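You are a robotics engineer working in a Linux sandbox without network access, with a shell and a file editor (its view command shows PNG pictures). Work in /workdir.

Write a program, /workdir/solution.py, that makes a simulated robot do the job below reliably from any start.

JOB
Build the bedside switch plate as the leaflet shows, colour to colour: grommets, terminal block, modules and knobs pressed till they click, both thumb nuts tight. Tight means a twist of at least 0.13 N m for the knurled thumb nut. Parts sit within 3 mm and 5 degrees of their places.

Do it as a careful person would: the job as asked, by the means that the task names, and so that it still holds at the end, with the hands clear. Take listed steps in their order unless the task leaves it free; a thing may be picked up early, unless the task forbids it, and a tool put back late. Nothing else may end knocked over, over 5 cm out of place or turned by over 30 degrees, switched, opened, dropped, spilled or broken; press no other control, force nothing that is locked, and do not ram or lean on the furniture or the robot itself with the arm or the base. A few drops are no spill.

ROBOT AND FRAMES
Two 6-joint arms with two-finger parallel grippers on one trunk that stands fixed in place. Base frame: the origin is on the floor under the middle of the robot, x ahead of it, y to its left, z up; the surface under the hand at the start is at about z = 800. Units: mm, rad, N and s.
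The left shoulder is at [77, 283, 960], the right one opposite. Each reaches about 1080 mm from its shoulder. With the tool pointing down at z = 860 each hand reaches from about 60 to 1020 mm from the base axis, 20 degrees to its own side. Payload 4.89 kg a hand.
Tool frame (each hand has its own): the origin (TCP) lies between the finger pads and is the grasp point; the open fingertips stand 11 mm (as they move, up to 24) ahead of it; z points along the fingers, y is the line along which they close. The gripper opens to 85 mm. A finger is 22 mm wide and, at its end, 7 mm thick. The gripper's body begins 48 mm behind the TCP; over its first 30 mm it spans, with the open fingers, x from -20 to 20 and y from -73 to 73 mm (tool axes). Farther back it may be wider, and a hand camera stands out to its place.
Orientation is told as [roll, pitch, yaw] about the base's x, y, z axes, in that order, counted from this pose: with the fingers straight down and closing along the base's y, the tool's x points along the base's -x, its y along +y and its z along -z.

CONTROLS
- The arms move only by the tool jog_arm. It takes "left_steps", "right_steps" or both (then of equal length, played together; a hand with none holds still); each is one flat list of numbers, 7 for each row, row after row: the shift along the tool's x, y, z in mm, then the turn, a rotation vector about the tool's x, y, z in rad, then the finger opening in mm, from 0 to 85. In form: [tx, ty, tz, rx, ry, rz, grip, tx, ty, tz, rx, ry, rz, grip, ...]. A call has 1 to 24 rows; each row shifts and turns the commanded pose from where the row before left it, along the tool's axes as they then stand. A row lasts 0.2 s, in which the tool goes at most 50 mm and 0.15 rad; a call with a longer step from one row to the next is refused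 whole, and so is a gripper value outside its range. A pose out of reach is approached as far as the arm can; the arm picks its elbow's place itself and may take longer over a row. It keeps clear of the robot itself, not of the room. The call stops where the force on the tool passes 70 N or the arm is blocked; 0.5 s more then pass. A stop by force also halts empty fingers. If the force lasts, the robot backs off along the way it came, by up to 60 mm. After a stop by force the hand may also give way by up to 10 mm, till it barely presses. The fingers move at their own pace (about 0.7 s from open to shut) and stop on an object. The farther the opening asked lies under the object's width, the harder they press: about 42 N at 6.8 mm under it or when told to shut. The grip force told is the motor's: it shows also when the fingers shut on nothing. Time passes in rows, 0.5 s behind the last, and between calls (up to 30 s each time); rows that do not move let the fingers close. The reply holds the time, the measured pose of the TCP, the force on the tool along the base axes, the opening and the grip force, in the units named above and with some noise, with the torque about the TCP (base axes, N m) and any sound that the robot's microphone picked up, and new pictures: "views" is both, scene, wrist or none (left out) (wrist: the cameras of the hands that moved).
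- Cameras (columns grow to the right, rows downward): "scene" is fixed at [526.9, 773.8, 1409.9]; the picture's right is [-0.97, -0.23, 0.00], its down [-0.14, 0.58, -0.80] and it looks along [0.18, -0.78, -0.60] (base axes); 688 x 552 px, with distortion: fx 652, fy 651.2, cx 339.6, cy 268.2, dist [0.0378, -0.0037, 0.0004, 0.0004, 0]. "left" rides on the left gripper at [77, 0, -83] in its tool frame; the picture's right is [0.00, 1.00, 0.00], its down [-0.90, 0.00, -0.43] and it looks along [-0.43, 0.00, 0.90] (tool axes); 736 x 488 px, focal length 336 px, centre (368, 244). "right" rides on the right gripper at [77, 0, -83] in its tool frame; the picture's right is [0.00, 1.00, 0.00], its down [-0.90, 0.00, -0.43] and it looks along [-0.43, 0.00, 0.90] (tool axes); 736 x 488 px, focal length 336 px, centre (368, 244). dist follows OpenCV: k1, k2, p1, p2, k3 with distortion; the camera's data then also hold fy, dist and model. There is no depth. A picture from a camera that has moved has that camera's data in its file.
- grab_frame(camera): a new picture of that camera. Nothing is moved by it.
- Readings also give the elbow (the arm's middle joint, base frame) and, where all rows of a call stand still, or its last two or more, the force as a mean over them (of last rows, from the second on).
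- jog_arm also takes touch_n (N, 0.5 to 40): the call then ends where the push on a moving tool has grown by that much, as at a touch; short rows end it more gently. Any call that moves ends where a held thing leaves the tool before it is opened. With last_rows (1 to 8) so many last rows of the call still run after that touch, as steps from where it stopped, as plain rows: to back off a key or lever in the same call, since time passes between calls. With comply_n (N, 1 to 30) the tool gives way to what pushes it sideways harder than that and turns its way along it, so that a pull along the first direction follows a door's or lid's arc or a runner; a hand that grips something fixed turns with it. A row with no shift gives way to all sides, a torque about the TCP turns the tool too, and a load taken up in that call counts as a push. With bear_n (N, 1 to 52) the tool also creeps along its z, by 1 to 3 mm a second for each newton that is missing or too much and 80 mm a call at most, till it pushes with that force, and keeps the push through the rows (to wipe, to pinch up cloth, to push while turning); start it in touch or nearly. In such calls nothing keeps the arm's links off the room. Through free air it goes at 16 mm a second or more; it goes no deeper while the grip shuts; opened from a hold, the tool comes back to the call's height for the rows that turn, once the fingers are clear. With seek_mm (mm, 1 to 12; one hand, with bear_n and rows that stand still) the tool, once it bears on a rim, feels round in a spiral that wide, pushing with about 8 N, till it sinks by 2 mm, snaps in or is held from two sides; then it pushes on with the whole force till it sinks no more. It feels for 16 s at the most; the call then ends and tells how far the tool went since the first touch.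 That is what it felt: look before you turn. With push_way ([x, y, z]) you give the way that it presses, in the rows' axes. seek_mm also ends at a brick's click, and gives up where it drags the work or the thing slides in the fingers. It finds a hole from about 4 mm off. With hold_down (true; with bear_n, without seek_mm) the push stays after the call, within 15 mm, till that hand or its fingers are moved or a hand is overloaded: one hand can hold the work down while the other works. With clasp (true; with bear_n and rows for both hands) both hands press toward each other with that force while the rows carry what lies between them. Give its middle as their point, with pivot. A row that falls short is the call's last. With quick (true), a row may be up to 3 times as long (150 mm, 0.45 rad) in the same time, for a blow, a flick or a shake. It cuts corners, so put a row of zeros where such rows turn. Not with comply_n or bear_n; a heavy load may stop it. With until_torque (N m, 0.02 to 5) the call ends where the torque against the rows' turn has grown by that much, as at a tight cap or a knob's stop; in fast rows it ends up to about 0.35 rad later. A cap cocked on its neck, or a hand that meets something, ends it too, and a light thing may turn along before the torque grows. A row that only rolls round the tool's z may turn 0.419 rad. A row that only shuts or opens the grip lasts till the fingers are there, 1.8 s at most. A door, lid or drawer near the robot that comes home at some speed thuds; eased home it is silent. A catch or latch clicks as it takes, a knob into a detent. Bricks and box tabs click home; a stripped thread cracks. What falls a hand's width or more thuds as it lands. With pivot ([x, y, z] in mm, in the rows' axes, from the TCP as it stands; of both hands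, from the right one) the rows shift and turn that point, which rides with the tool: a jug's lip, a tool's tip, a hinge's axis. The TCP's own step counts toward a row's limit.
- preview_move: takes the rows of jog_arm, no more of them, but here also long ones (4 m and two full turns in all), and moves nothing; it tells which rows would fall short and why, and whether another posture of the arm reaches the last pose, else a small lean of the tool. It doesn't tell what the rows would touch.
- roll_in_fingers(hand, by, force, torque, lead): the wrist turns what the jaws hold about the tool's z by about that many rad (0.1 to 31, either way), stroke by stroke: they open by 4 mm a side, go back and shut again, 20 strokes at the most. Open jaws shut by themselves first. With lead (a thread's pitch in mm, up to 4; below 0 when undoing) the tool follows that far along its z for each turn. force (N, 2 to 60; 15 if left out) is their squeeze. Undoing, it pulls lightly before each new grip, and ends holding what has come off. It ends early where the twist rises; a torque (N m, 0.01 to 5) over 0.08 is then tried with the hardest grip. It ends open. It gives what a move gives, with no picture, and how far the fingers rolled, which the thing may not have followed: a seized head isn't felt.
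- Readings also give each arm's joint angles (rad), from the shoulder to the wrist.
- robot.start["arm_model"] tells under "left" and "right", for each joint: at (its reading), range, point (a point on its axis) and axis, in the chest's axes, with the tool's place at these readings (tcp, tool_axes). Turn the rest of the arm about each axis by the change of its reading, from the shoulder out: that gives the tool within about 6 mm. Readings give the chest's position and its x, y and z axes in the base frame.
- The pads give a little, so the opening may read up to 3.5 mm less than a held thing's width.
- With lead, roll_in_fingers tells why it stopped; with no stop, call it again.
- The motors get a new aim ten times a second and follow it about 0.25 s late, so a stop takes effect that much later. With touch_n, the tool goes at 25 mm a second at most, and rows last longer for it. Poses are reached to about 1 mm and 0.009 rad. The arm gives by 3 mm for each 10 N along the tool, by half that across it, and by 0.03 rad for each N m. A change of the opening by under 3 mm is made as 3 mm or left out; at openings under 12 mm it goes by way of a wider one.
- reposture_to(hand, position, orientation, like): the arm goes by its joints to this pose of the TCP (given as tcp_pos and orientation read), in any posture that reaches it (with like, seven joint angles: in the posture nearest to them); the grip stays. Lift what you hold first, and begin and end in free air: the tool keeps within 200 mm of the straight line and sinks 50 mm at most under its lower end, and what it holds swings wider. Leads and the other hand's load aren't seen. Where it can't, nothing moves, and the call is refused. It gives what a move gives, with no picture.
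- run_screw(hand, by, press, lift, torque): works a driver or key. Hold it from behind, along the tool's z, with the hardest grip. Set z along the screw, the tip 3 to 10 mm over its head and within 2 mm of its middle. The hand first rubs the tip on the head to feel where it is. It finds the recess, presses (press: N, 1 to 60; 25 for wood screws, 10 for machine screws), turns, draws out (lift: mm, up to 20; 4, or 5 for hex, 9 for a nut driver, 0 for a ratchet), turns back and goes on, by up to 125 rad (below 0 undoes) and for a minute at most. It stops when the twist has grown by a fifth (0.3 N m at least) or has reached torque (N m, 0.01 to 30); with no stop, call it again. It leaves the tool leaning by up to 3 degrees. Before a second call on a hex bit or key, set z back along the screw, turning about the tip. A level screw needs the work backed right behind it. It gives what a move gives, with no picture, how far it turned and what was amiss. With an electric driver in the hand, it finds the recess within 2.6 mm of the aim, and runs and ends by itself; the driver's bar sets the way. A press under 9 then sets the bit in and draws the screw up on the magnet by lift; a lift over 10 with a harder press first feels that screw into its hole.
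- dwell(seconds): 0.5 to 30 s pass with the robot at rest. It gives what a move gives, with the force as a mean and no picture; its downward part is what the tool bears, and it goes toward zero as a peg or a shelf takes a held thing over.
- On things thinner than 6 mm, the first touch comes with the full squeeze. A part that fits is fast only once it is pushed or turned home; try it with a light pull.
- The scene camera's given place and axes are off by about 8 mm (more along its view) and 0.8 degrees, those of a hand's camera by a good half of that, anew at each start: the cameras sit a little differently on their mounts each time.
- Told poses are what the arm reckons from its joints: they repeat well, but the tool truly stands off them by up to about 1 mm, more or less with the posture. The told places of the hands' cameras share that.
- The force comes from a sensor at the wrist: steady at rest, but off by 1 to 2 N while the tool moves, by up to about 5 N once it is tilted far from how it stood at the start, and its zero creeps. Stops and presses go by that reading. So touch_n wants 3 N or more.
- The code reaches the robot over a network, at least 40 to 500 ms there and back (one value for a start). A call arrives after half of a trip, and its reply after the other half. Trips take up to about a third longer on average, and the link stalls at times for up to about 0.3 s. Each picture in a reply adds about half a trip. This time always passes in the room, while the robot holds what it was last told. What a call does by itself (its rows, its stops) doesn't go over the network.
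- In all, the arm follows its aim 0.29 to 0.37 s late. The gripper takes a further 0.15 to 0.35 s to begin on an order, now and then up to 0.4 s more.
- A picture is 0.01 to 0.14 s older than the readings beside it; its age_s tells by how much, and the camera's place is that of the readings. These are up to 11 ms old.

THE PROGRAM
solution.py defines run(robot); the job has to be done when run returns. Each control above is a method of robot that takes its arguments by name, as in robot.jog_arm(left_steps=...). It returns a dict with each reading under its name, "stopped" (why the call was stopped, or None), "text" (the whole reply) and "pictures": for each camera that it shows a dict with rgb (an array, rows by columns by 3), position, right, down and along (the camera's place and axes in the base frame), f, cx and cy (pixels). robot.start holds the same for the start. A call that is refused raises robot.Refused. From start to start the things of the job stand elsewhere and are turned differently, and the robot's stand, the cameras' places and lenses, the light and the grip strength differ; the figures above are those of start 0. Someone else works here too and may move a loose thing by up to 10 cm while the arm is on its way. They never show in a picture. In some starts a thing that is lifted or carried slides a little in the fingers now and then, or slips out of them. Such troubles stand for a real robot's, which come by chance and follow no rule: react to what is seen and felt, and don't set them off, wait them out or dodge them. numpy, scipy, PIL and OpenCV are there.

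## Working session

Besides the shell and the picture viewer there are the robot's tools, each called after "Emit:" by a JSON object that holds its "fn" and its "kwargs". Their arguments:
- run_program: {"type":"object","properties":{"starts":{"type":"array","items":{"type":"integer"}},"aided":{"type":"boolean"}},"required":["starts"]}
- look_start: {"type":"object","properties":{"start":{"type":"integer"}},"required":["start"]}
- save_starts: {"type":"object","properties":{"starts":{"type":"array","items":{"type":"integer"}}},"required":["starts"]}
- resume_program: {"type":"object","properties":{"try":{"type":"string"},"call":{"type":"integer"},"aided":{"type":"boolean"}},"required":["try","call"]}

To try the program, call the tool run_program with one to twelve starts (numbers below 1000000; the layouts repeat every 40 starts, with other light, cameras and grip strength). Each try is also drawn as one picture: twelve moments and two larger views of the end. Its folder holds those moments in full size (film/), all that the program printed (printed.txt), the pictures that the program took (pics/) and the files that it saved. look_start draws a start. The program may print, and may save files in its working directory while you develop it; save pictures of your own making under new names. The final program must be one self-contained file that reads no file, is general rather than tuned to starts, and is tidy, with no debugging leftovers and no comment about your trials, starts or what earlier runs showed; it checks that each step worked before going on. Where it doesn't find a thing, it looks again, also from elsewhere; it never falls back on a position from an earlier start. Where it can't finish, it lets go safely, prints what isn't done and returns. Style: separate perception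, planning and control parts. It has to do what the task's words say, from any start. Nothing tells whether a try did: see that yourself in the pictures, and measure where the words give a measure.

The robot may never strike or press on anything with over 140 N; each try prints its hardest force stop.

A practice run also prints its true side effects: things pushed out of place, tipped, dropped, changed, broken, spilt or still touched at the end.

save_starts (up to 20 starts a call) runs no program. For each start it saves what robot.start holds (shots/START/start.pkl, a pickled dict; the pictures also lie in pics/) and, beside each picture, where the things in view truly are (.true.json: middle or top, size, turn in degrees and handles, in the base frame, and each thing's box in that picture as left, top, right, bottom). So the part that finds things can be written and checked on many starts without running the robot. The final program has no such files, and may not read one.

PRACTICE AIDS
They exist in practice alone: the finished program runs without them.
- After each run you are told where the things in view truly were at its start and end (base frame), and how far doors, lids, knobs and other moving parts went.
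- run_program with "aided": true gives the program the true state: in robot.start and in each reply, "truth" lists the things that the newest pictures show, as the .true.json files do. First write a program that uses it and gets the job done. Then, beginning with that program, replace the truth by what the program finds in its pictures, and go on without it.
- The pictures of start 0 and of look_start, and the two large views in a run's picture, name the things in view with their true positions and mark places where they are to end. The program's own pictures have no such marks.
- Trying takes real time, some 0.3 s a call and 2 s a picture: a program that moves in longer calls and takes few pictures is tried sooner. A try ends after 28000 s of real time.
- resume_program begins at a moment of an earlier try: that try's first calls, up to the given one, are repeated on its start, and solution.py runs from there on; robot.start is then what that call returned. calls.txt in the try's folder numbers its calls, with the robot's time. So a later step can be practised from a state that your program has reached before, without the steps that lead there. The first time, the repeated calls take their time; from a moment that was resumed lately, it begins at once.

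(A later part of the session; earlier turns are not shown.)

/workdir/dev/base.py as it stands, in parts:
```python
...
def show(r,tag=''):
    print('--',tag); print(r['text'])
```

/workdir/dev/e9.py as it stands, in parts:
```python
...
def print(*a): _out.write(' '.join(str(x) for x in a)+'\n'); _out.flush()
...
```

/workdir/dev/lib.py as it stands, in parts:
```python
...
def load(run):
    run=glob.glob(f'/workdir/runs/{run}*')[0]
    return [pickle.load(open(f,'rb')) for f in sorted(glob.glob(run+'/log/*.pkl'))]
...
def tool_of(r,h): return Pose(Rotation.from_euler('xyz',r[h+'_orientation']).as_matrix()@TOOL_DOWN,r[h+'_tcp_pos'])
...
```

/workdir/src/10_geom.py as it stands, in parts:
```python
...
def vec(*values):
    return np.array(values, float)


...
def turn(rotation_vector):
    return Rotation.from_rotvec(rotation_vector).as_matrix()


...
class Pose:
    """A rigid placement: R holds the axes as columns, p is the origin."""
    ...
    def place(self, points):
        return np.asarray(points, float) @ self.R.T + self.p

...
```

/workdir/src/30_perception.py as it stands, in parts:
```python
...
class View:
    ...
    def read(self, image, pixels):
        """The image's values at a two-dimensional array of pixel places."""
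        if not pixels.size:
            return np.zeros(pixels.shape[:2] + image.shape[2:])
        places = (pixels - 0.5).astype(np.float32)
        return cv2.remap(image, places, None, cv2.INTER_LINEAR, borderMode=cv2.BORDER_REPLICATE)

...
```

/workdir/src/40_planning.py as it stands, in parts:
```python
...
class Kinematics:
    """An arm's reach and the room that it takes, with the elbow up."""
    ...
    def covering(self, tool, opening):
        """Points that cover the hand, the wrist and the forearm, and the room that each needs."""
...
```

Emit:
{"fn": "run_program", "kwargs": {"starts": [0,2,3], "aided": true}}

```text
start 0: the program ran to its end; ended at 1552 s after 722 calls; force stops 0; side effects: pressed on main bench with the arm or base; picture: runs/018_start0/film.png
truly, at the start (base frame, mm): grey grid frame middle [730.0, 315.0, 816.0], turned -90.0 degrees; brass faceplate middle [825.0, 315.0, 824.0], turned -90.0 degrees; rubber cable grommet middle [660.0, 245.0, 820.0], turned -90.0 degrees; rubber cable grommet middle [670.0, 329.0, 820.0], turned -89.0 degrees; earth terminal block middle [659.0, 377.0, 819.0], turned -91.0 degrees; rocker switch module middle [774.0, -259.0, 824.0], turned 103.0 degrees; red dimmer module middle [856.0, 21.0, 824.0], turned 155.0 degrees; blue dimmer module middle [656.0, 4.0, 824.0], turned -54.0 degrees; charger module middle [759.0, -91.0, 824.0], turned -164.0 degrees; knurled thumb nut middle [604.0, -63.0, 809.0], turned 90.0 degrees; red dimmer knob middle [657.0, -113.0, 820.0], turned 7.0 degrees; knurled thumb nut middle [645.0, -213.0, 819.0], turned -135.0 degrees; blue dimmer knob middle [673.0, -255.0, 820.0], turned -131.0 degrees; glue gun switch middle [750.0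, -520.0, 949.0], turned to -8.0 degrees (shut -8.0, open 8.0); glue gun trigger middle [741.0, -505.0, 885.0], slid to -0.0 (shut 0.0, open 12.0); arbor press ram middle [975.0, -230.0, 990.0], slid to -0.0 (shut 0.0, open 40.0)
truly, at the end (base frame, mm): brass faceplate middle [752.0, 89.0, 870.0], turned -90.0 degrees; rocker switch module middle [752.0, 131.0, 867.0], turned 90.0 degrees; red dimmer module middle [752.0, 103.0, 873.0], turned 91.0 degrees; blue dimmer module middle [752.0, 75.0, 873.0], turned -90.0 degrees; charger module middle [752.0, 47.0, 867.0], turned -90.0 degrees; knurled thumb nut middle [604.0, -63.0, 809.0], turned 90.0 degrees; red dimmer knob middle [657.0, -113.0, 820.0], turned 7.0 degrees; knurled thumb nut middle [645.0, -213.0, 819.0], turned -135.0 degrees; blue dimmer knob middle [673.0, -255.0, 820.0], turned -131.0 degrees; glue gun switch middle [750.0, -520.0, 949.0], turned to -8.0 degrees (shut -8.0, open 8.0); socket tester middle [700.0, -693.0, 940.0], turned 180.0 degrees; glue gun trigger middle [741.0, -505.0, 885.0], slid to -0.0 (shut 0.0, open 12.0)
truly, parts that move: glue gun switch turns from -8 (shut) to 8 (open) degrees: -8 at the start, -8 to -8 on the way, -8 at the end; glue gun trigger slides from 0 (shut) to 12 (open) mm: -0 at the start, -0 to -0 on the way, -0 at the end; arbor press ram slides from 0 (shut) to 40 (open) mm: -0 at the start, -0 to -0 on the way, -0 at the end; drill driver chuck turns from 0 (shut) to 360 (open) degrees: -0 at the start, -0 to -0 on the way, -0 at the end; drill driver battery release button slides from 0 (shut) to 4 (open) mm: -0 at the start, -0 to -0 on the way, -0 at the end; fluted dowel slides from 0 (shut) to 25 (open) mm: 0 at the start, 0 to 0 on the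 way, 0 at the end
Not done: thumb nut, thumb nut, red knob, blue knob
t 1552 calls 723 7:the fingers missed the part; 9:the hand met something; 9:the hand met something; 9:the hand met something; 9:the hand met something; 9:the hand met something; 9:the hand met something; 9:the hand met something; 9:the hand met something; 9:the hand met something; 9:the hand met something; 9:the hand met something; 9:the hand met something; 9:the hand met something; 9:the hand met something; 9:the hand met something; 9:the hand met something

start 2: the program ran to its end; ended at 2103 s after 943 calls; force stops 0; side effects: none; picture: runs/018_start2/film.png
truly, at the start (base frame, mm): grey grid frame middle [680.0, 265.0, 816.0], turned -90.0 degrees; brass faceplate middle [775.0, 265.0, 824.0], turned -90.0 degrees; rubber cable grommet middle [610.0, 195.0, 820.0], turned -90.0 degrees; rubber cable grommet middle [610.0, 245.0, 820.0], turned -90.0 degrees; earth terminal block middle [628.0, 307.0, 819.0], turned -113.0 degrees; rocker switch module middle [702.0, -330.0, 820.0], turned -101.0 degrees; red dimmer module middle [837.0, -91.0, 824.0], turned 178.0 degrees; blue dimmer module middle [584.0, -85.0, 824.0], turned 140.0 degrees; charger module middle [732.0, -114.0, 824.0], turned -13.0 degrees; knurled thumb nut middle [794.0, -302.0, 819.0], turned 150.0 degrees; red dimmer knob middle [678.0, -228.0, 820.0], turned -84.0 degrees; knurled thumb nut middle [594.0, -298.0, 819.0], turned -59.0 degrees; blue dimmer knob middle [637.0, -173.0, 820.0], turned 29.0 degrees; mounted steel back box middle [700.0, 40.0, 851.0], turned -90.0 degrees; switch kit board middle [710.0, 40.0, 810.0], turned -90.0 degrees; drill driver chuck middle [787.0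, 460.0, 1007.0], turned to -0.0 degrees (shut 0.0, open 360.0)
truly, at the end (base frame, mm): brass faceplate middle [702.0, 43.0, 870.0], turned -90.0 degrees; rocker switch module middle [702.0, 86.0, 867.0], turned 90.0 degrees; red dimmer module middle [702.0, 58.0, 873.0], turned 90.0 degrees; blue dimmer module middle [702.0, 30.0, 873.0], turned 90.0 degrees; charger module middle [702.0, 2.0, 867.0], turned -90.0 degrees; knurled thumb nut middle [701.0, -25.0, 889.0], turned -5.0 degrees; red dimmer knob middle [702.0, 58.0, 892.0], turned -13.0 degrees; knurled thumb nut middle [701.0, 111.0, 889.0], turned -35.0 degrees; blue dimmer knob middle [702.0, 30.0, 892.0], turned 105.0 degrees; glue gun switch middle [700.0, -570.0, 949.0], turned to -8.0 degrees (shut -8.0, open 8.0); glue gun trigger middle [691.0, -555.0, 885.0], slid to -0.0 (shut 0.0, open 12.0); socket tester middle [650.0, -743.0, 940.0], turned 180.0 degrees; glue gun middle [686.0, -546.0, 873.0], turned -150.0 degrees; drill driver chuck middle [787.0, 460.0, 1007.0], turned to -0.0 degrees (shut 0.0, open 360.0); glue stick middle [746.0, -649.0, 925.0], turned -150.0 degrees
truly, parts that move: drill driver chuck turns from 0 (shut) to 360 (open) degrees: -0 at the start, -0 to -0 on the way, -0 at the end; glue gun switch turns from -8 (shut) to 8 (open) degrees: -8 at the start, -8 to -8 on the way, -8 at the end; glue gun trigger slides from 0 (shut) to 12 (open) mm: -0 at the start, -0 to -0 on the way, -0 at the end; drill driver battery release button slides from 0 (shut) to 4 (open) mm: -0 at the start, -0 to -0 on the way, -0 at the end; arbor press ram slides from 0 (shut) to 40 (open) mm: -0 at the start, -0 to -0 on the way, -0 at the end; fluted dowel slides from 0 (shut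) to 25 (open) mm: 0 at the start, 0 to 0 on the way, 0 at the end; arbor press lever turns from 0 (shut) to 100 (open) degrees: -0 at the start, -0 to -0 on the way, -0 at the end; laser level switch turns from -8 (shut) to 8 (open) degrees: -8 at the start, -8 to -8 on the way, -8 at the end
The switch plate is built.
t 2103 calls 944 0:the part is no longer where it was; 7:the part is no longer where it was; 10:the part did not go in; 10:the part did not go in

start 3: the program ran to its end; ended at 2492 s after 1585 calls; force stops 0; side effects: none; picture: runs/018_start3/film.png
truly, at the start (base frame, mm): grey grid frame middle [730.0, 215.0, 816.0], turned -90.0 degrees; brass faceplate middle [828.0, 240.0, 824.0], turned 92.0 degrees; rubber cable grommet middle [656.0, 197.0, 820.0], turned -103.0 degrees; rubber cable grommet middle [668.0, 80.0, 820.0], turned -29.0 degrees; earth terminal block middle [660.0, 255.0, 819.0], turned -90.0 degrees; rocker switch module middle [872.0, -266.0, 824.0], turned -80.0 degrees; red dimmer module middle [849.0, 57.0, 824.0], turned -118.0 degrees; blue dimmer module middle [832.0, -320.0, 824.0], turned -100.0 degrees; charger module middle [852.0, -171.0, 824.0], turned 57.0 degrees; knurled thumb nut middle [754.0, -260.0, 819.0], turned 83.0 degrees; red dimmer knob middle [680.0, -235.0, 820.0], turned -110.0 degrees; knurled thumb nut middle [647.0, -312.0, 819.0], turned -107.0 degrees; blue dimmer knob middle [585.0, -245.0, 808.0], turned -23.0 degrees; drill driver chuck middle [837.0, 410.0, 1007.0], turned to -0.0 degrees (shut 0.0, open 360.0); mounted steel back box middle [750.0, -10.0, 851.0], turned -90.0 degrees; switch kit board middle [760.0, -10.0, 810.0], turned -90.0 degrees
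truly, at the end (base frame, mm): brass faceplate middle [747.0, -15.0, 870.0], turned 90.0 degrees; rocker switch module middle [748.0, 27.0, 867.0], turned -90.0 degrees; red dimmer module middle [748.0, -1.0, 873.0], turned -90.0 degrees; blue dimmer module middle [747.0, -29.0, 873.0], turned -90.0 degrees; charger module middle [747.0, -57.0, 867.0], turned 90.0 degrees; knurled thumb nut middle [747.0, -266.0, 819.0], turned 83.0 degrees; red dimmer knob middle [674.0, -240.0, 820.0], turned -111.0 degrees; knurled thumb nut middle [640.0, -316.0, 819.0], turned -108.0 degrees; blue dimmer knob middle [585.0, -245.0, 808.0], turned -23.0 degrees; glue gun switch middle [750.0, -620.0, 949.0], turned to -8.0 degrees (shut -8.0, open 8.0)
truly, parts that move: drill driver chuck turns from 0 (shut) to 360 (open) degrees: -0 at the start, -0 to -0 on the way, -0 at the end; drill driver trigger slides from 0 (shut) to 8 (open) mm: -0 at the start, -0 to -0 on the way, -0 at the end; drill driver direction switch slides from 0 (shut) to 8 (open) mm: 0 at the start, 0 to 0 on the way, 0 at the end; drill driver battery release button slides from 0 (shut) to 4 (open) mm: -0 at the start, -0 to -0 on the way, -0 at the end; arbor press ram slides from 0 (shut) to 40 (open) mm: -0 at the start, -0 to -0 on the way, -0 at the end; fluted dowel slides from 0 (shut) to 25 (open) mm: 0 at the start, 0 to 0 on the way, 0 at the end; arbor press lever turns from 0 (shut) to 100 (open) degrees: -0 at the start, -0 to -0 on the way, -0 at the end; glue gun trigger slides from 0 (shut) to 12 (open) mm: -0 at the start, -0 to -0 on the way, -0 at the end
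Not done: faceplate, thumb nut, thumb nut, red knob, blue knob
t 2492 calls 1586 7:the charger was not found; 7:the part is no longer where it was; 8:the faceplate was not found; 8:the faceplate was not found; 8:the faceplate was not found; 8:the faceplate was not found; 8:the faceplate was not found; 8:the faceplate was not found; 8:the faceplate was not found; 8:the faceplate was not found; 8:the faceplate was not found; 8:the faceplate was not found; 8:the faceplate was not found; 8:the faceplate was not found; 8:the faceplate was not found; 8:the faceplate was not found; 8:the faceplate was not found
```

```bash
cd /workdir; grep -v ' \. [LR] ' runs/018_start0/out.txt | cut -c1-200 | head -150
```

```text
   0.0 #0   PREPARE
   5.2 #2     FIND_BOX
   9.6 #4       spot_box => (0.59, P[743.3  92.  833. ] r[ 0.  -0.   0.6]) (0.4s)
  12.6 #6       spot_box => (0.62, P[746.5  90.1 833. ] r[0.  0.  0.6]) (0.3s)
  12.6 #6     find_box => P[746.5  90.1 833. ] r[0.  0.  0.6] 
  12.6 #6     CALIBRATE_CAMERA
  47.3 #18      calibrate => (0.66, P[750.1  90.8 831.9] r[-0.1 -0.   0.6]) (3.3s)
  47.3 #18       mount P[ 4.8 -1.3 -7.5] r[-0.1  0.1  0.2] [-0.017999999225139618, -0.03500000014901161] box P[750.1  90.8 831.9] r[-0.1 -0.   0.6] [[750.0, 90.0, 851.0]]
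  47.3 #18    SWEEP left (-90, 60)
  65.5 #30    sweep => [6 views] 
  70.4 #31    CALIBRATE_CAMERA
 113.5 #45      calibrate => (0.65, P[748.7  91.3 831.4] r[ 0.1 -0.  -0.2]) (4.3s)
 113.5 #45       mount P[0.7 0.1 1.5] r[ 0.2 -0.1  0.3] [-0.026000000536441803, -0.032999999821186066] box P[748.7  91.3 831.4] r[ 0.1 -0.  -0.2] [[750.0, 90.0, 851.0]]
 113.5 #45    SWEEP right (-90, 60)
 132.4 #57    sweep => [6 views] 
 132.4 #57    update => None (9.0s)
 132.4 #57        faceplate      [825. 317. 823.] sc 1.11 e 0.65 f 0.78 tilt   0 (  0) d [ 0.2  1.6 -1. ] 
 132.4 #57        grid frame     [730. 316. 816.] sc 1.21 e 0.67 f 0.81 tilt   0 (  0) d [-0.3  1.4 -0.4] 
 132.4 #57        red dimmer     [856.  23. 823.] sc 0.85 e 0.40 f 0.84 tilt  90 ( 90) d [-0.4  2.4 -1.2] 
 132.4 #57        blue dimmer    [655.   6. 822.] sc 0.90 e 0.45 f 0.84 tilt  90 ( 90) d [-0.8  2.3 -1.6] 
 132.4 #57        rocker switch  [ 773. -257.  823.] sc 0.91 e 0.47 f 0.85 tilt  90 ( 90) d [-0.6  2.1 -1.1] 
 132.4 #57        charger        [758. -88. 823.] sc 0.80 e 0.50 f 0.69 tilt  90 ( 90) d [-1.2  2.5 -1.1] 
 132.4 #57        terminal block [658. 378. 819.] sc 1.12 e 0.59 f 0.70 tilt   0 (  0) d [-0.5  0.6  0.2] 
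 132.4 #57        red knob       [ 656. -111.  819.] sc 1.18 e 0.58 f 0.82 tilt   0 (  0) d [-1.1  2.1 -0.8] 
 132.4 #57        blue knob      [ 671. -253.  819.] sc 1.13 e 0.61 f 0.66 tilt   0 (  0) d [-1.7  2.1 -1.1] 
 132.4 #57        grommet        [660. 245. 819.] sc 1.08 e 0.62 f 0.86 tilt   0 (  0) d [-0.3  0.5 -1. ] 
 132.4 #57        grommet        [670. 330. 819.] sc 1.13 e 0.63 f 0.84 tilt   0 (  0) d [-0.   0.6 -0.6] 
 132.4 #57        thumb nut      [605. -60. 808.] sc 0.95 e 0.49 f 0.76 tilt  90 ( 90) d [ 0.9  3.  -1. ] 
 132.4 #57        thumb nut      [ 644. -209.  818.] sc 0.70 e 0.27 f 0.74 tilt  77 (  0) d [-1.3  3.7 -1.4] BAD
 132.4 #57  FIT_PART grommet [ 0. 40.  0.]
 132.4 #57    LOCATE grommet [ 0. 40.  0.]
 132.4 #57      plan => Carry(right grommet lean 0 w 19/35 -> [749. 131. 831.] lean 0 final grip [ 0.  -0.  30.5]) (0.1s)
 132.4 #57      INSPECT grommet        [660. 245. 819.] sc 1.08 e 0.62 f 0.86 tilt   0 (  0) d [-0.3  0.5 -1. ] 
 150.9 #61        update => None (0.5s)
 150.9 #61            grommet        [669. 330. 819.] sc 1.23 e 0.73 f 0.89 tilt   0 (  0) d [-1.1  1.4 -1.4] 
 150.9 #61            grommet        [659. 246. 818.] sc 1.27 e 0.78 f 0.89 tilt   0 (  0) d [-1.5  1.  -1.6] 
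 150.9 #61      inspect => grommet        [659. 246. 818.] sc 1.27 e 0.78 f 0.89 tilt   0 (  0) d [-1.5  1.  -1.6]  
 150.9 #61    locate => grommet        [659. 246. 818.] sc 1.27 e 0.78 f 0.89 tilt   0 (  0) d [-1.5  1.  -1.6]  
 150.9 #61    plan => Carry(right grommet lean 0 w 19/35 -> [749. 131. 831.] lean 0 final grip [ 0.   0.  30.5]) (0.1s)
 150.9 #61    PICK_UP Carry(right grommet lean 0 w 19/35 -> [749. 131. 831.] lean 0 final grip [ 0.   0.  30.5])
 155.1 #63      track => (P[658.6 246.2 810.4] r[  0.   -0.  -15.3], 0.76) (0.0s)
 168.1 #71    INSERT Carry(right grommet lean 0 w 19/35 -> [749. 131. 831.] lean 0 final grip [-0.4 -0.4 31.3])
 172.1 #72      LINE_UP Carry(right grommet lean 0 w 19/35 -> [749. 131. 831.] lean 0 final grip [-0.4 -0.4 31.3]) P[ 0. 40.  0.] r[-0.1  0.  45. ] 72.00
 172.1 #73        track => (P[748.4 131.2 903.1] r[-0.3  0.2 44.3], 0.55) (0.0s)
 179.0 #78      line_up => P[748.6 131.1 831.6] r[ 0.   0.  44.8] 
 179.0 #78         grip P[-0.5 -0.1 31.5] r[  68.8 -166.1   -0.1] mount-box P[748.7  91.3 831.4] r[ 0.1 -0.  -0.2]
 182.6 #79      LINE_UP Carry(right grommet lean 0 w 19/35 -> [749. 131. 831.] lean 0 final grip [-0.5 -0.4 31.5]) P[ 0. 40.  0.] r[-0.1  0.  45. ] 9
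 182.6 #80        track => (P[748.7 130.6 841.6] r[ 0.1 -0.1 44.8], 0.51) (0.0s)
 184.4 #81      line_up => P[748.6 130.8 831.7] r[-0.   0.  44.8] 
 184.4 #81         grip P[-0.4 -0.  31.5] r[  68.8 -166.    -0.2] mount-box P[748.7  91.3 831.4] r[ 0.1 -0.  -0.2]
 184.4 #81      PRESS_IN Carry(right grommet lean 0 w 19/35 -> [749. 131. 831.] lean 0 final grip [-0.4 -0.4 31.5]) P[748.6 130.8 831.7] r[-0.   0.  44.8]
 189.0 #83      press_in => True 
 189.0 #83      LET_GO 27.00
 193.3 #85    insert => True 
 193.3 #85  fit_part => True 
 193.3 #85  FIT_PART grommet [  0. -40.   0.]
 193.3 #85    LOCATE grommet [  0. -40.   0.]
 193.3 #85      plan => Carry(left grommet lean 0 w 19/35 -> [749.  51. 831.] lean 0 final grip [ 0.   0.  30.5]) (0.1s)
 198.4 #86      INSPECT grommet        [669. 330. 819.] sc 1.23 e 0.73 f 0.89 tilt   0 (  0) d [-1.1  1.4 -1.4] 
 206.1 #90        update => None (0.5s)
 206.1 #90            grommet        [670. 329. 821.] sc 1.02 e 0.54 f 0.89 tilt 180 (  0) d [0.1 0.3 1.2] BAD
 206.1 #90      inspect => grommet        [670. 329. 821.] sc 1.02 e 0.54 f 0.89 tilt 180 (  0) d [0.1 0.3 1.2] BAD 
 206.1 #90    locate => grommet        [670. 329. 821.] sc 1.02 e 0.54 f 0.89 tilt 180 (  0) d [0.1 0.3 1.2] BAD 
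 206.1 #90    plan => Carry(left grommet lean 60 w 19/35 -> [665. 310. 823.] lean 30  grip [-10.6  10.6  -8.3]) (0.5s)
 206.1 #90    PICK_UP Carry(left grommet lean 60 w 19/35 -> [665. 310. 823.] lean 30  grip [-10.6  10.6  -8.3])
 214.9 #93      track => (P[669.5 330.4 829.2] r[-158.6  -85.1   -0.1], 0.60) (0.0s)
 223.2 #97    PUT_DOWN Carry(left grommet lean 60 w 19/35 -> [665. 310. 823.] lean 30  grip [-10.9  10.9  -8.3])
 235.6 #101     LET_GO 35.00
 238.8 #103   LOCATE grommet [  0. -40.   0.]
 238.8 #103     plan => Carry(left grommet lean 53 w 19/35 -> [665. 272. 814.] lean 38  grip [-11.2  11.3  23.7]) (0.1s)
 238.8 #103     INSPECT grommet        [666. 302. 820.] sc 1.00 e 1.00 f 1.00 tilt  90 (  0) d [ -4.4 -27.2   0. ] BAD
 246.2 #107       update => None (0.6s)
 246.2 #107           grommet        [666. 302. 820.] sc 1.02 e 0.59 f 0.87 tilt  90 ( 90) d [-0.9  0.7 -0.6] 
 246.2 #107     inspect => grommet        [666. 302. 820.] sc 1.02 e 0.59 f 0.87 tilt  90 ( 90) d [-0.9  0.7 -0.6]  
 246.2 #107   locate => grommet        [666. 302. 820.] sc 1.02 e 0.59 f 0.87 tilt  90 ( 90) d [-0.9  0.7 -0.6]  
 246.2 #107   plan => Carry(left grommet lean 53 w 19/35 -> [665. 272. 814.] lean 38  grip [15.9 -0.  23.7]) (0.1s)
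 246.2 #107   PICK_UP Carry(left grommet lean 53 w 19/35 -> [665. 272. 814.] lean 38  grip [15.9 -0.  23.7])
 253.3 #109     track => (P[666.5 293.1 820.5] r[-69.6 -69.3 -69.3], 0.57) (0.0s)
 265.0 #116   PUT_DOWN Carry(left grommet lean 53 w 19/35 -> [665. 272. 814.] lean 38  grip [15.4 -0.  23.2])
 277.1 #120     LET_GO 35.00
 280.3 #122   LOCATE grommet [  0. -40.   0.]
 280.3 #122     plan => Carry(left grommet lean 0 w 19/35 -> [750.  51. 832.] lean 0 final grip [ 0.  -0.  30.5]) (0.1s)
 280.3 #122     INSPECT grommet        [666. 272. 819.] sc 1.00 e 1.00 f 1.00 tilt   0 ( 90) d [ -1.4 -29.1  -2.4] BAD
 287.8 #126       update => None (0.7s)
 287.8 #126           grommet        [666. 270. 820.] sc 1.26 e 0.76 f 0.91 tilt   0 (  0) d [ 0.2  1.1 -0.3] 
 287.8 #126     inspect => grommet        [666. 270. 820.] sc 1.26 e 0.76 f 0.91 tilt   0 (  0) d [ 0.2  1.1 -0.3]  
 287.8 #126   locate => grommet        [666. 270. 820.] sc 1.26 e 0.76 f 0.91 tilt   0 (  0) d [ 0.2  1.1 -0.3]  
 287.8 #126   plan => Carry(left grommet lean 0 w 19/35 -> [750.  51. 832.] lean 0 final grip [ 0.  -0.  30.5]) (0.1s)
 287.8 #126   PICK_UP Carry(left grommet lean 0 w 19/35 -> [750.  51. 832.] lean 0 final grip [ 0.  -0.  30.5])
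 291.1 #128     track => (P[665.9 269.6 811.7] r[-0.  -0.  24.5], 0.81) (0.0s)
 304.0 #136   INSERT Carry(left grommet lean 0 w 19/35 -> [750.  51. 832.] lean 0 final grip [ 0.3 -0.1 31. ])
 309.0 #137     LINE_UP Carry(left grommet lean 0 w 19/35 -> [750.  51. 832.] lean 0 final grip [ 0.3 -0.1 31. ]) P[  0. -40.   0.] r[  0.   -0.1 112.5] 72.00
 309.0 #138       track => (P[750.3  50.5 903.4] r[  0.1  -0.  112.9], 0.58) (0.0s)
 315.6 #143     line_up => P[750.4  51.  832.2] r[  0.    0.  112.9] 
 315.6 #143        grip P[ 0.3 -0.3 31.1] r[ -35.1 -176.5    0.1] mount-box P[750.1  90.8 831.9] r[-0.1 -0.   0.6]
 319.2 #144     LINE_UP Carry(left grommet lean 0 w 19/35 -> [750.  51. 832.] lean 0 final grip [ 0.3  0.2 31.1]) P[  0. -40.   0.] r[  0.   -0.1 112.5] 9
 319.2 #145       track => (P[751.   50.3 841.6] r[ -0.4   0.6 112.9], 0.46) (0.0s)
 322.3 #147     line_up => P[750.2  51.  832.3] r[  0.    0.  112.9] 
 322.3 #147        grip P[ 0.4 -0.4 31.2] r[ -35.1 -176.3    0.1] mount-box P[750.1  90.8 831.9] r[-0.1 -0.   0.6]
 322.3 #147     PRESS_IN Carry(left grommet lean 0 w 19/35 -> [750.  51. 832.] lean 0 final grip [ 0.4  0.3 31.2]) P[750.2  51.  832.3] r[  0.    0.  112.9]
 326.9 #149     press_in => True 
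 326.9 #149     LET_GO 27.00
 331.1 #151   insert => True 
 331.1 #151 fit_part => True 
 331.1 #151 FIT_PART terminal block [0. 0. 0.]
 331.1 #151   LOCATE terminal block [0. 0. 0.]
 331.1 #151     plan => Carry(left terminal block lean 0 w 30/46 -> [750.  91. 832.] lean 0 final grip [ 0.   0.  29.2]) (0.0s)
 331.1 #151     INSPECT terminal block [658. 378. 819.] sc 1.29 e 0.74 f 0.72 tilt   0 (  0) d [-1.1  1.1  0. ] 
 340.1 #155       update => None (0.4s)
 340.1 #155           terminal block [659. 377. 819.] sc 1.29 e 0.73 f 0.73 tilt   0 (  0) d [-0.1  0.4  0. ] 
 340.1 #155     inspect => terminal block [659. 377. 819.] sc 1.29 e 0.73 f 0.73 tilt   0 (  0) d [-0.1  0.4  0. ]  
 340.1 #155   locate => terminal block [659. 377. 819.] sc 1.29 e 0.73 f 0.73 tilt   0 (  0) d [-0.1  0.4  0. ]  
 340.1 #155   plan => Carry(left terminal block lean 0 w 30/46 -> [750.  91. 832.] lean 0 final grip [ 0.   0.  29.2]) (0.0s)
 340.1 #155   PICK_UP Carry(left terminal block lean 0 w 30/46 -> [750.  91. 832.] lean 0 final grip [ 0.   0.  29.2])
 343.2 #157     track => (P[658.6 377.1 811.6] r[-0.  -0.1 -0.2], 0.83) (0.0s)
 356.1 #165   INSERT Carry(left terminal block lean 0 w 30/46 -> [750.  91. 832.] lean 0 final grip [ 0.4  0.  29.7])
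 360.6 #166     LINE_UP Carry(left terminal block lean 0 w 30/46 -> [750.  91. 832.] lean 0 final grip [ 0.4  0.  29.7]) P[0. 0. 0.] r[ 0.1  0.  -0. ] 72.00
 360.6 #167       track => (P[749.7  89.9 903.5] r[ 0.2 -0.7  0.6], 0.76) (0.0s)
 367.4 #172     line_up => P[751.1  90.4 831.9] r[ 0.1 -0.   0.5] 
 367.4 #172        grip P[ 0.4 -0.3 29.7] r[  0.  179.5  -0. ] mount-box P[750.1  90.8 831.9] r[-0.1 -0.   0.6]
 371.0 #173     LINE_UP Carry(left terminal block lean 0 w 30/46 -> [750.  91. 832.] lean 0 final grip [ 0.6  0.3 29.7]) P[0. 0. 0.] r[ 0.1  0.  -0. ] 9
 371.0 #174       track => (P[751.2  89.9 841.7] r[ 0.  -0.4  0.6], 0.81) (0.0s)
 377.8 #179     line_up => P[751.   90.2 832.1] r[ 0.1 -0.   0.5] 
 377.8 #179        grip P[ 0.5 -0.4 29.6] r[  0.1 179.3  -0. ] mount-box P[750.1  90.8 831.9] r[-0.1 -0.   0.6]
 377.8 #179     PRESS_IN Carry(left terminal block lean 1 w 30/46 -> [750.  91. 832.] lean 1 final grip [ 0.8  0.4 29.6]) P[751.   90.2 832.1] r[ 0.1 -0.   0.5]
 382.2 #181     press_in => True 
 382.2 #181     LET_GO 38.00
 386.4 #183   insert => True 
 386.4 #183 fit_part => True 
 386.4 #183 FIT_PART grid frame [ 0.  0. 25.]
 386.4 #183   LOCATE grid frame [ 0.  0. 25.]
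 386.4 #183     plan => Carry(left grid frame lean 0 w 46/62 -> [750.  91. 857.] lean 0 final grip [ 0.  -0.  23.7]) (0.0s)
 386.4 #183     INSPECT grid frame     [730. 316. 815.] sc 1.28 e 0.77 f 0.73 tilt   0 (  0) d [ 0.4  1.  -0.8] 
 393.4 #187       update => None (1.5s)
 393.4 #187           grid frame     [730. 316. 815.] sc 1.41 e 0.86 f 0.79 tilt   0 (  0) d [-0.1  0.6 -1.2] 
 393.4 #187     inspect => grid frame     [730. 316. 815.] sc 1.41 e 0.86 f 0.79 tilt   0 (  0) d [-0.1  0.6 -1.2]  
 393.4 #187   locate => grid frame     [730. 316. 815.] sc 1.41 e 0.86 f 0.79 tilt   0 (  0) d [-0.1  0.6 -1.2]  
 393.4 #187   plan => Carry(left grid frame lean 0 w 46/62 -> [750.  91. 857.] lean 0 final grip [ 0.   0.1 23.7]) (0.0s)
 393.4 #187   PICK_UP Carry(left grid frame lean 0 w 46/62 -> [750.  91. 857.] lean 0 final grip [ 0.   0.1 23.7])
 397.6 #189     track => (P[730.  315.7 810.9] r[ 0.1 -0.   0.6], 0.85) (0.0s)
 410.6 #197   INSERT Carry(left grid frame lean 0 w 46/62 -> [750.  91. 857.] lean 0 final grip [ 0.   0.1 23.5])
 414.4 #198     LINE_UP Carry(left grid frame lean 0 w 46/62 -> [750.  91. 857.] lean 0 final grip [ 0.   0.1 23.5]) P[-0.  0. 25.] r[0.1 0.  0. ] 47.00
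 414.4 #199       track => (P[751.   91.1 903.7] r[0.1 0.  0.8], 0.76) (0.0s)
 416.3 #200     line_up => P[751.3  90.8 857.1] r[-0.   0.   0.5] 
 416.3 #200        grip P[ 0.2 -0.4 22.9] r[-126.8  127.6   -0.2] mount-box P[750.1  90.8 831.9] r[-0.1 -0.   0.6]
 417.7 #201     LINE_UP Carry(left grid frame lean 0 w 46/62 -> [750.  91. 857.] lean 0 final grip [-0.4  0.2 22.9]) P[-0.  0. 25.] r[0.1 0.  0. ] 38
 417.7 #202       track => (P[751.8  91.2 894.8] r[0.1 0.1 0.8], 0.75) (0.0s)
 422.0 #205     line_up => P[751.1  90.6 857. ] r[-0.   0.   0.5] 
 422.0 #205        grip P[ 0.2 -0.4 22.9] r[-126.7  127.6   -0.2] mount-box P[750.1  90.8 831.9] r[-0.1 -0.   0.6]
 422.0 #205     PRESS_IN Carry(left grid frame lean 0 w 46/62 -> [750.  91. 857.] lean 0 final grip [-0.4  0.3 22.9]) P[751.1  90.6 857. ] r[-0.   0.   0.5]
```

View /workdir/runs/018_start2/film.png

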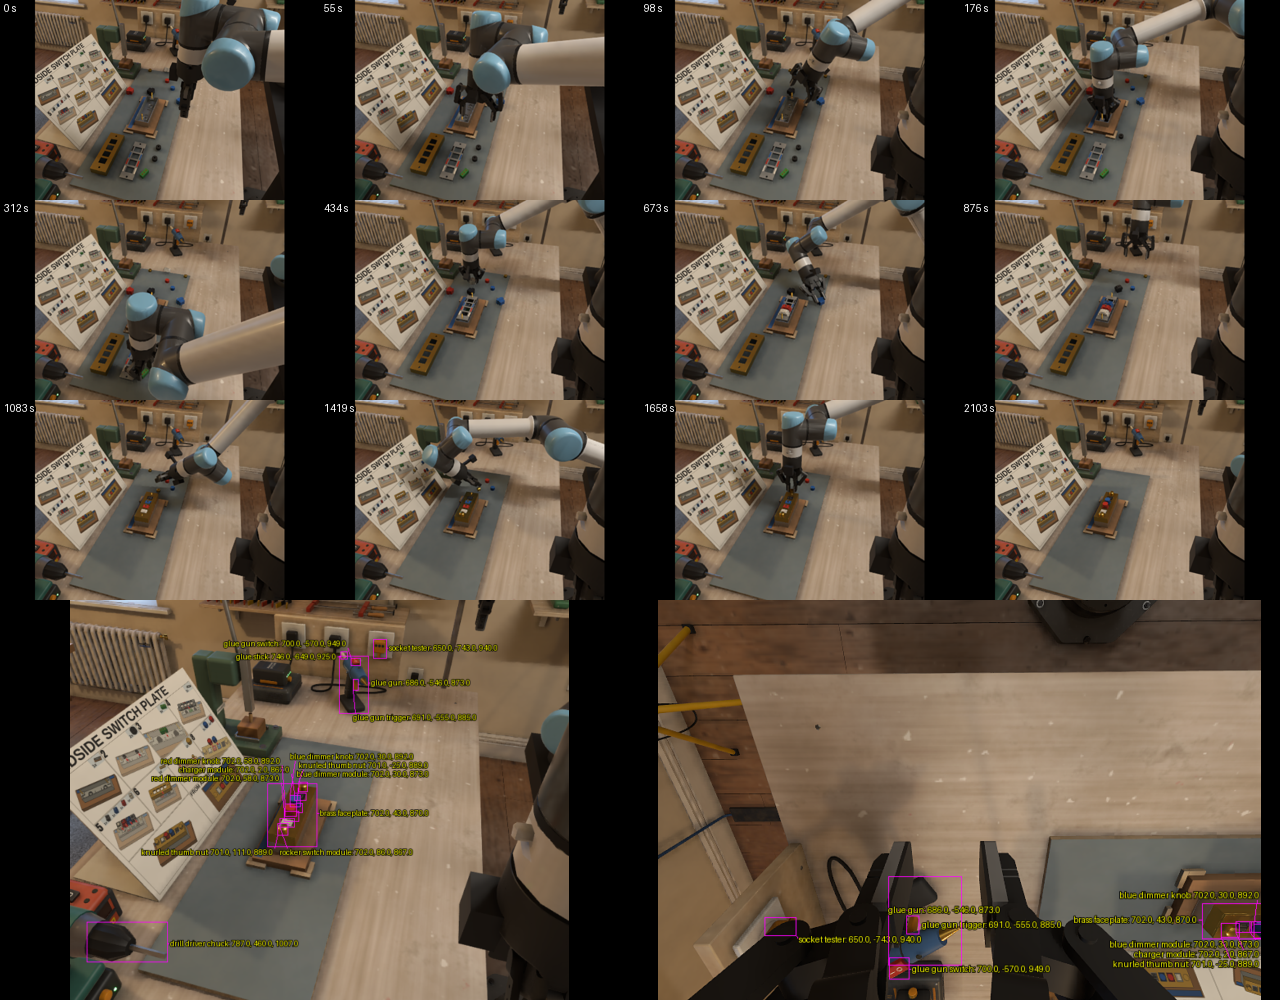

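```bash
cd /workdir; cat > dev/show.sh <<'E'
# show.sh run from to [all]
f=$(ls -d /workdir/runs/$1*|head -1)/out.txt
awk -v a=$2 -v b=$3 '{n=substr($2,2)+0; if(n>=a&&n<=b)print}' $f | { if [ "$4" = all ]; then cat; else grep -v -E ' \. [LR] [0-9]+  \[[^]]*\] w [0-9.]+ *$|locate =>|inspect =>|LOCATE|LINE_UP|PRESS_IN|LET_GO|update => |PICK_UP|PUT_DOWN|INSERT'; fi; } | sed -E 's/  +/ /g; s/the force on the tool changed by as much as was asked/TOUCH/; s/stopped after row/row/' | cut -c1-190
E
grep -n -E 'FIT_PART|TROUBLE' runs/018_start0/out.txt | cut -c1-120 | head -20; bash dev/show.sh 018_start0 640 700 all | head -70
```

```text
63: 132.4 #57  FIT_PART grommet [ 0. 40.  0.]
112: 193.3 #85  FIT_PART grommet [  0. -40.   0.]
216: 331.1 #151 FIT_PART terminal block [0. 0. 0.]
268: 386.4 #183 FIT_PART grid frame [ 0.  0. 25.]
320: 439.1 #213 FIT_PART rocker switch [ 0. 42. 18.]
400: 547.7 #263 FIT_PART red dimmer [ 0. 14. 18.]
504: 682.5 #329 FIT_PART blue dimmer [  0. -14.  18.]
576: 769.6 #372 FIT_PART charger [  0. -42.  18.]
650: 863.1 #420   TROUBLE in pick_up : the fingers missed the part
719: 944.9 #459 FIT_PART faceplate [ 0.  0. 25.]
773:1010.6 #491 FIT_PART thumb nut [ 0. 68. 49.]
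794:1036.0 #503   TROUBLE in pick_up : the hand met something
821:1068.8 #517   TROUBLE in pick_up : the hand met something
849:1103.7 #532   TROUBLE in pick_up : the hand met something
876:1137.0 #546   TROUBLE in pick_up : the hand met something
903:1170.2 #560   TROUBLE in pick_up : the hand met something
930:1203.8 #574   TROUBLE in pick_up : the hand met something
958:1237.8 #589   TROUBLE in pick_up : the hand met something
986:1272.6 #604   TROUBLE in pick_up : the hand met something
1014:1307.1 #619   TROUBLE in pick_up : the hand met something
1357.2 #640 . L 20 [577.5, -61.3, 879.0] w 85.1 
1357.2 #641 update => None (0.4s)
1357.2 #641 thumb nut [ 647. -209. 819.] sc 0.75 e 0.29 f 0.73 tilt 90 ( 0) d [1.7 4.1 0.4] BAD
1357.2 #641 thumb nut [604. -62. 808.] sc 0.98 e 0.56 f 0.85 tilt 91 ( 90) d [-0.1 1.4 -0.7] 
1357.2 #641 inspect => thumb nut [604. -62. 808.] sc 0.98 e 0.56 f 0.85 tilt 91 ( 90) d [-0.1 1.4 -0.7] 
1357.2 #641 locate => thumb nut [604. -62. 808.] sc 0.98 e 0.56 f 0.85 tilt 91 ( 90) d [-0.1 1.4 -0.7] 
1357.2 #641 plan => Carry(left thumb nut lean 60 w 19/35 -> [664. -58. 814.] lean 31 grip [14.6 0. 24.3]) (0.1s)
1357.2 #641 PICK_UP Carry(left thumb nut lean 60 w 19/35 -> [664. -58. 814.] lean 31 grip [14.6 0. 24.3])
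1364.3 #642 . L 24 [583.9, -61.7, 897.8] w 35.2 
1367.4 #643 . L 11 [587.1, -62.0, 858.4] w 35.2 
1367.4 #644 track => (P[611. -61. 808.4] r[ 0.6 -90.8 0.5], 0.60) (0.0s)
1370.4 #645 . L 7 {'touch_n': 6} [586.9, -61.3, 825.5] w 35.2 
1371.9 #646 . L 1 [588.0, -62.4, 827.6] w 35.2 | stopped in row 1 (left hand): the arm was blocked (forearm on something outside); the commanded pose is now the measured one
1371.9 #646 TROUBLE in pick_up : the hand met something
1371.9 #646 RECOVER
1371.9 #646 LET_GO 35.00
1373.1 #647 . L 1 [588.1, -62.3, 827.8] w 35.2 
1374.7 #648 . L 3 [587.9, -61.0, 871.8] w 35.2 
1374.7 #648 LOCATE thumb nut [ 0. 68. 49.]
1374.7 #648 plan => Carry(left thumb nut lean 60 w 19/35 -> [664. -58. 814.] lean 31 grip [14.6 0. 24.3]) (0.1s)
1374.7 #648 INSPECT thumb nut [604. -61. 808.] sc 0.98 e 0.56 f 0.85 tilt 91 ( 90) d [-0. 2. -0.7] 
1378.2 #649 . L 11 [598.0, -60.9, 888.2] w 85.1 
1382.8 #651 . L 15 [604.0, -66.0, 887.4] w 85.1 
1382.8 #652 update => None (0.4s)
1382.8 #652 thumb nut [ 647. -208. 820.] sc 0.81 e 0.33 f 0.76 tilt 90 ( 0) d [1.9 4.9 1. ] BAD
1382.8 #652 thumb nut [606. -61. 808.] sc 0.99 e 0.51 f 0.83 tilt 90 ( 90) d [ 2.3 1.7 -0.7] 
1388.9 #653 . L 20 [578.1, -60.6, 877.1] w 85.1 
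1388.9 #654 update => None (0.4s)
1388.9 #654 thumb nut [ 647. -209. 819.] sc 0.75 e 0.29 f 0.73 tilt 90 ( 0) d [1.8 4.2 0.4] BAD
1388.9 #654 thumb nut [604. -62. 809.] sc 0.98 e 0.56 f 0.84 tilt 90 ( 90) d [-0.1 1.3 -0.4] 
1388.9 #654 inspect => thumb nut [604. -62. 809.] sc 0.98 e 0.56 f 0.84 tilt 90 ( 90) d [-0.1 1.3 -0.4] 
1388.9 #654 locate => thumb nut [604. -62. 809.] sc 0.98 e 0.56 f 0.84 tilt 90 ( 90) d [-0.1 1.3 -0.4] 
1388.9 #654 plan => Carry(left thumb nut lean 60 w 19/35 -> [664. -58. 813.] lean 30 grip [14.4 0. 24.4]) (0.1s)
1388.9 #654 PICK_UP Carry(left thumb nut lean 60 w 19/35 -> [664. -58. 813.] lean 30 grip [14.4 0. 24.4])
1395.9 #655 . L 24 [583.5, -61.2, 896.2] w 35.6 
1399.1 #656 . L 11 [585.9, -61.6, 857.6] w 35.6 
1399.1 #657 track => (P[610.9 -61.1 808.7] r[ 0.7 -90.3 0.6], 0.59) (0.0s)
1402.2 #658 . L 7 {'touch_n': 6} [586.3, -60.7, 824.6] w 35.6 
1403.4 #659 . L 1 [586.2, -61.7, 825.9] w 35.6 
1405.4 #660 . L 1 [587.8, -63.0, 838.6] w 35.6 | stopped in row 1 (left hand): the arm was blocked (forearm on something outside); the commanded pose is now the measured one
1405.4 #660 TROUBLE in pick_up : the hand met something
1405.4 #660 RECOVER
1405.4 #660 LET_GO 35.00
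1406.6 #661 . L 1 [587.9, -62.9, 838.7] w 35.6 
1408.0 #662 . L 2 [587.7, -62.8, 873.4] w 35.6 
1408.0 #662 LOCATE thumb nut [ 0. 68. 49.]
1408.0 #662 plan => Carry(left thumb nut lean 60 w 19/35 -> [664. -58. 813.] lean 30 grip [14.4 0. 24.4]) (0.1s)
1408.0 #662 INSPECT thumb nut [604. -61. 809.] sc 0.98 e 0.56 f 0.84 tilt 90 ( 90) d [-0.1 1.8 -0.4] 
1411.5 #663 . L 11 [598.2, -61.3, 889.0] w 85.1 
1416.2 #665 . L 15 [604.2, -66.8, 889.1] w 85.1 
1416.2 #666 update => None (0.4s)
1416.2 #666 thumb nut [ 647. -209. 820.] sc 0.80 e 0.31 f 0.79 tilt 90 ( 0) d [1.7 4.4 0.7] BAD
1416.2 #666 thumb nut [606. -62. 808.] sc 0.98 e 0.51 f 0.83 tilt 90 ( 90) d [ 2.2 1.4 -0.8] 
1422.2 #667 . L 20 [577.8, -61.0, 878.5] w 85.1 
1422.2 #668 update => None (0.4s)
1422.2 #668 thumb nut [ 647. -209. 820.] sc 0.76 e 0.30 f 0.74 tilt 90 ( 0) d [1.6 4.1 0.5] BAD
1422.2 #668 thumb nut [604. -62. 809.] sc 0.97 e 0.51 f 0.85 tilt 90 ( 90) d [-0.3 1.1 -0.4] 
1422.2 #668 inspect => thumb nut [604. -62. 809.] sc 0.97 e 0.51 f 0.85 tilt 90 ( 90) d [-0.3 1.1 -0.4] 
1422.2 #668 locate => thumb nut [604. -62. 809.] sc 0.97 e 0.51 f 0.85 tilt 90 ( 90) d [-0.3 1.1 -0.4] 
1422.2 #668 plan => Carry(left thumb nut lean 60 w 19/35 -> [664. -58. 813.] lean 30 grip [14.3 -0. 24.5]) (0.1s)
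1422.2 #668 PICK_UP Carry(left thumb nut lean 60 w 19/35 -> [664. -58. 813.] lean 30 grip [14.3 -0. 24.5])
1429.2 #669 . L 24 [583.4, -61.8, 897.5] w 35.2 
1432.4 #670 . L 11 [586.5, -62.2, 858.3] w 35.2 
1432.4 #671 track => (P[610.7 -60.9 808.6] r[ 0.5 -90. 0.5], 0.60) (0.0s)
1435.5 #672 . L 7 {'touch_n': 6} [586.5, -61.4, 824.7] w 35.2 
1436.7 #673 . L 1 [587.1, -60.5, 825.2] w 35.2 
1439.2 #674 . L 1 [588.8, -62.3, 839.2] w 35.2 | stopped in row 1 (left hand): the arm was blocked (forearm on something outside); the commanded pose is now the measured one
1439.2 #674 TROUBLE in pick_up : the hand met something
1439.2 #674 RECOVER
1439.2 #674 LET_GO 35.00
```

```bash
cd /workdir; python3 - <<'E'
exec(open('/workdir/dev/lib.py').read())
L=load('018_start0')
st=L[0][2]; chest=vec(*st['chest position']); M=st['arm_model']['left']
print(M)
K=Kinematics(M,chest); print(K.__dict__)
def fk(q):
    T=Pose(); pts=[]
    for i in range(7):
        p=vec(*M['point'][i]); a=vec(*M['axis'][i]); pts.append(T.place(p)+chest)
        R=turn(a*(q[i]-M['at'][i])); T=T@Pose(R,p-R@p)
    return np.array(pts),T.place(M['tcp'])+chest
for i in (642,643,645,646,658,659,660):
    r=L[i][2]; P,t=fk(r['left_joint angles']); print(i,r['left_joint angles'],r['left_elbow'],t.round(),r['left_wrist_force']); print(P.round()[3:].tolist())
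tool=tool_of(L[645][2],'left'); pts,room=K.covering(tool,35); print(pts[-20:].round())
print(L[646][2]['text'])
E
```

```text
{'at': [-0.12479, -0.07645, 0.0, 1.65073, 1.57429, 1.5708, -0.12374], 'range': [[-2.96706, 2.96706], [-1.65806, 1.95477], [0.0, 0.0], [0.03491, 2.86234], [-1.15192, 4.76475], [-2.96706, 2.96706], [-3.05433, 3.05433]], 'point': [[60.0, 420.0, 0.0], [77.2, 283.1, 0.0], [77.2, 283.1, 0.0], [28.7, 409.0, 423.8], [417.6, 457.8, 422.4], [433.4, 331.8, 422.4], [532.6, 344.3, 322.4]], 'axis': [[0.0, 0.0, -1.0], [-0.1245, 0.9922, 0.0], [0.0, 0.0, 0.0], [-0.1245, 0.9922, 0.0], [0.1245, -0.9922, 0.0], [0.9922, 0.1245, -0.0001], [0.0001, 0.0, 1.0]], 'slides': [False, False, False, False, False, False, False], 'tcp': [532.6, 344.3, 180.3], 'tool_axes': [[-1.0, -0.0012, 0.0001], [-0.0012, 1.0, 0.0], [-0.0001, 0.0, -1.0]]}
{'hub': array([ 59.9, 420.2, 959.9]), 'upper': 425.0320800322514, 'fore': 391.9446802635402, 'offset': np.float64(-134.00034), 'link': np.float64(99.99249000000005), 'hand': np.float64(242.09007999999992), 'roll_limit': 2.93433, 'side': np.float64(1.0), 'park': <__main__.Pose object at 0x7f466b8e8a50>}
642 [0.731, 0.656, 0.0, 1.826, 3.208, 2.114, -1.655] [249.0, 242.0, 1296.9] [584. -62. 898.] [0.1, 0.9, 0.6]
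[[248.0, 242.0, 1297.0], [427.0, 82.0, 987.0], [342.0, -13.0, 987.0], [475.0, -62.0, 989.0]]
643 [0.757, 0.833, 0.0, 1.813, 3.541, 2.217, -2.697] [284.0, 199.0, 1246.0] [587. -62. 858.] [1.3, 1.2, 0.7]
[[284.0, 199.0, 1246.0], [419.0, 71.0, 901.0], [332.0, -21.0, 901.0], [464.0, -63.0, 929.0]]
645 [0.756, 0.904, 0.0, 1.799, 3.602, 2.217, -2.695] [298.1, 185.9, 1223.2] [587. -61. 826.] [0.5, 1.4, 1.1]
[[298.0, 186.0, 1223.0], [419.0, 72.0, 868.0], [332.0, -21.0, 868.0], [464.0, -62.0, 896.0]]
646 [0.756, 0.906, 0.0, 1.796, 3.608, 2.217, -2.695] [298.1, 184.8, 1221.9] [588. -62. 827.] [0.4, 0.9, 0.7]
[[299.0, 186.0, 1222.0], [420.0, 71.0, 867.0], [333.0, -21.0, 867.0], [465.0, -63.0, 897.0]]
658 [0.757, 0.904, 0.0, 1.798, 3.594, 2.222, -2.683] [298.0, 185.0, 1223.1] [587. -60. 825.] [0.9, 1.2, 0.8]
[[298.0, 186.0, 1223.0], [419.0, 71.0, 868.0], [332.0, -21.0, 868.0], [464.0, -63.0, 896.0]]
659 [0.757, 0.906, 0.0, 1.796, 3.601, 2.218, -2.695] [298.0, 185.0, 1222.0] [588. -62. 825.] [0.9, 1.0, 0.8]
[[298.0, 185.0, 1222.0], [420.0, 71.0, 867.0], [332.0, -21.0, 867.0], [464.0, -63.0, 896.0]]
660 [0.757, 0.88, 0.0, 1.801, 3.581, 2.218, -2.697] [293.1, 190.0, 1230.8] [588. -62. 838.] [0.9, 1.1, 0.5]
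[[293.0, 190.0, 1231.0], [420.0, 70.0, 880.0], [333.0, -22.0, 880.0], [465.0, -64.0, 908.0]]
[[ 457.  -63.  900.]
 [ 432.  -63.  914.]
 [ 408.  -63.  928.]
 [ 384.  -64.  942.]
 [ 360.  -64.  956.]
 [ 377.  -64.  946.]
 [ 366.  -53.  926.]
 [ 354.  -42.  907.]
 [ 343.  -31.  887.]
 [ 332.  -21.  868.]
 [ 332.  -21.  868.]
 [ 355.    4.  868.]
 [ 378.   28.  868.]
 [ 401.   52.  868.]
 [ 424.   77.  868.]
 [ 424.   77.  868.]
 [ 393.  105.  957.]
 [ 363.  134. 1045.]
 [ 333.  162. 1134.]
 [ 303.  191. 1223.]]
time: 1371.9
left_tcp_pos: [588.0, -62.4, 827.6]
left_orientation: [0.012, 1.056, -3.121]
left_wrist_force: [0.4, 0.9, 0.7]
left_torque: [-0.01, 0.12, -0.02]
left_gripper_width: 35.2
left_grasp_force: 0.1
left_joint angles: [0.756, 0.906, 0.0, 1.796, 3.608, 2.217, -2.695]
left_elbow: [298.1, 184.8, 1221.9]
right_tcp_pos: [380.3, -480.5, 1128.4]
right_orientation: [0.0, -0.002, 0.0]
right_wrist_force: [-1.0, 0.3, 1.5]
right_torque: [-0.01, -0.16, -0.01]
right_gripper_width: 42.9
right_grasp_force: 0.0
right_joint angles: [-0.611, -0.473, 0.0, 1.963, 1.491, 1.569, -0.611]
right_elbow: [-94.9, -303.2, 1338.0]
left joints allow a turn about the tool's z of: [0.349, -5.76]
the left forearm leant on something, up to 73 N
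chest position: [-0.0, -0.0, 959.9]
chest axes: [[1.0, -0.0001, 0.0004], [0.0001, 1.0, 0.0], [-0.0004, 0.0, 1.0]]
hardest press of base, trunk or arm so far: 81 N
stops so far: 11
stopped in row 1 (left hand): the arm was blocked (forearm on something outside); the commanded pose is now the measured one
```

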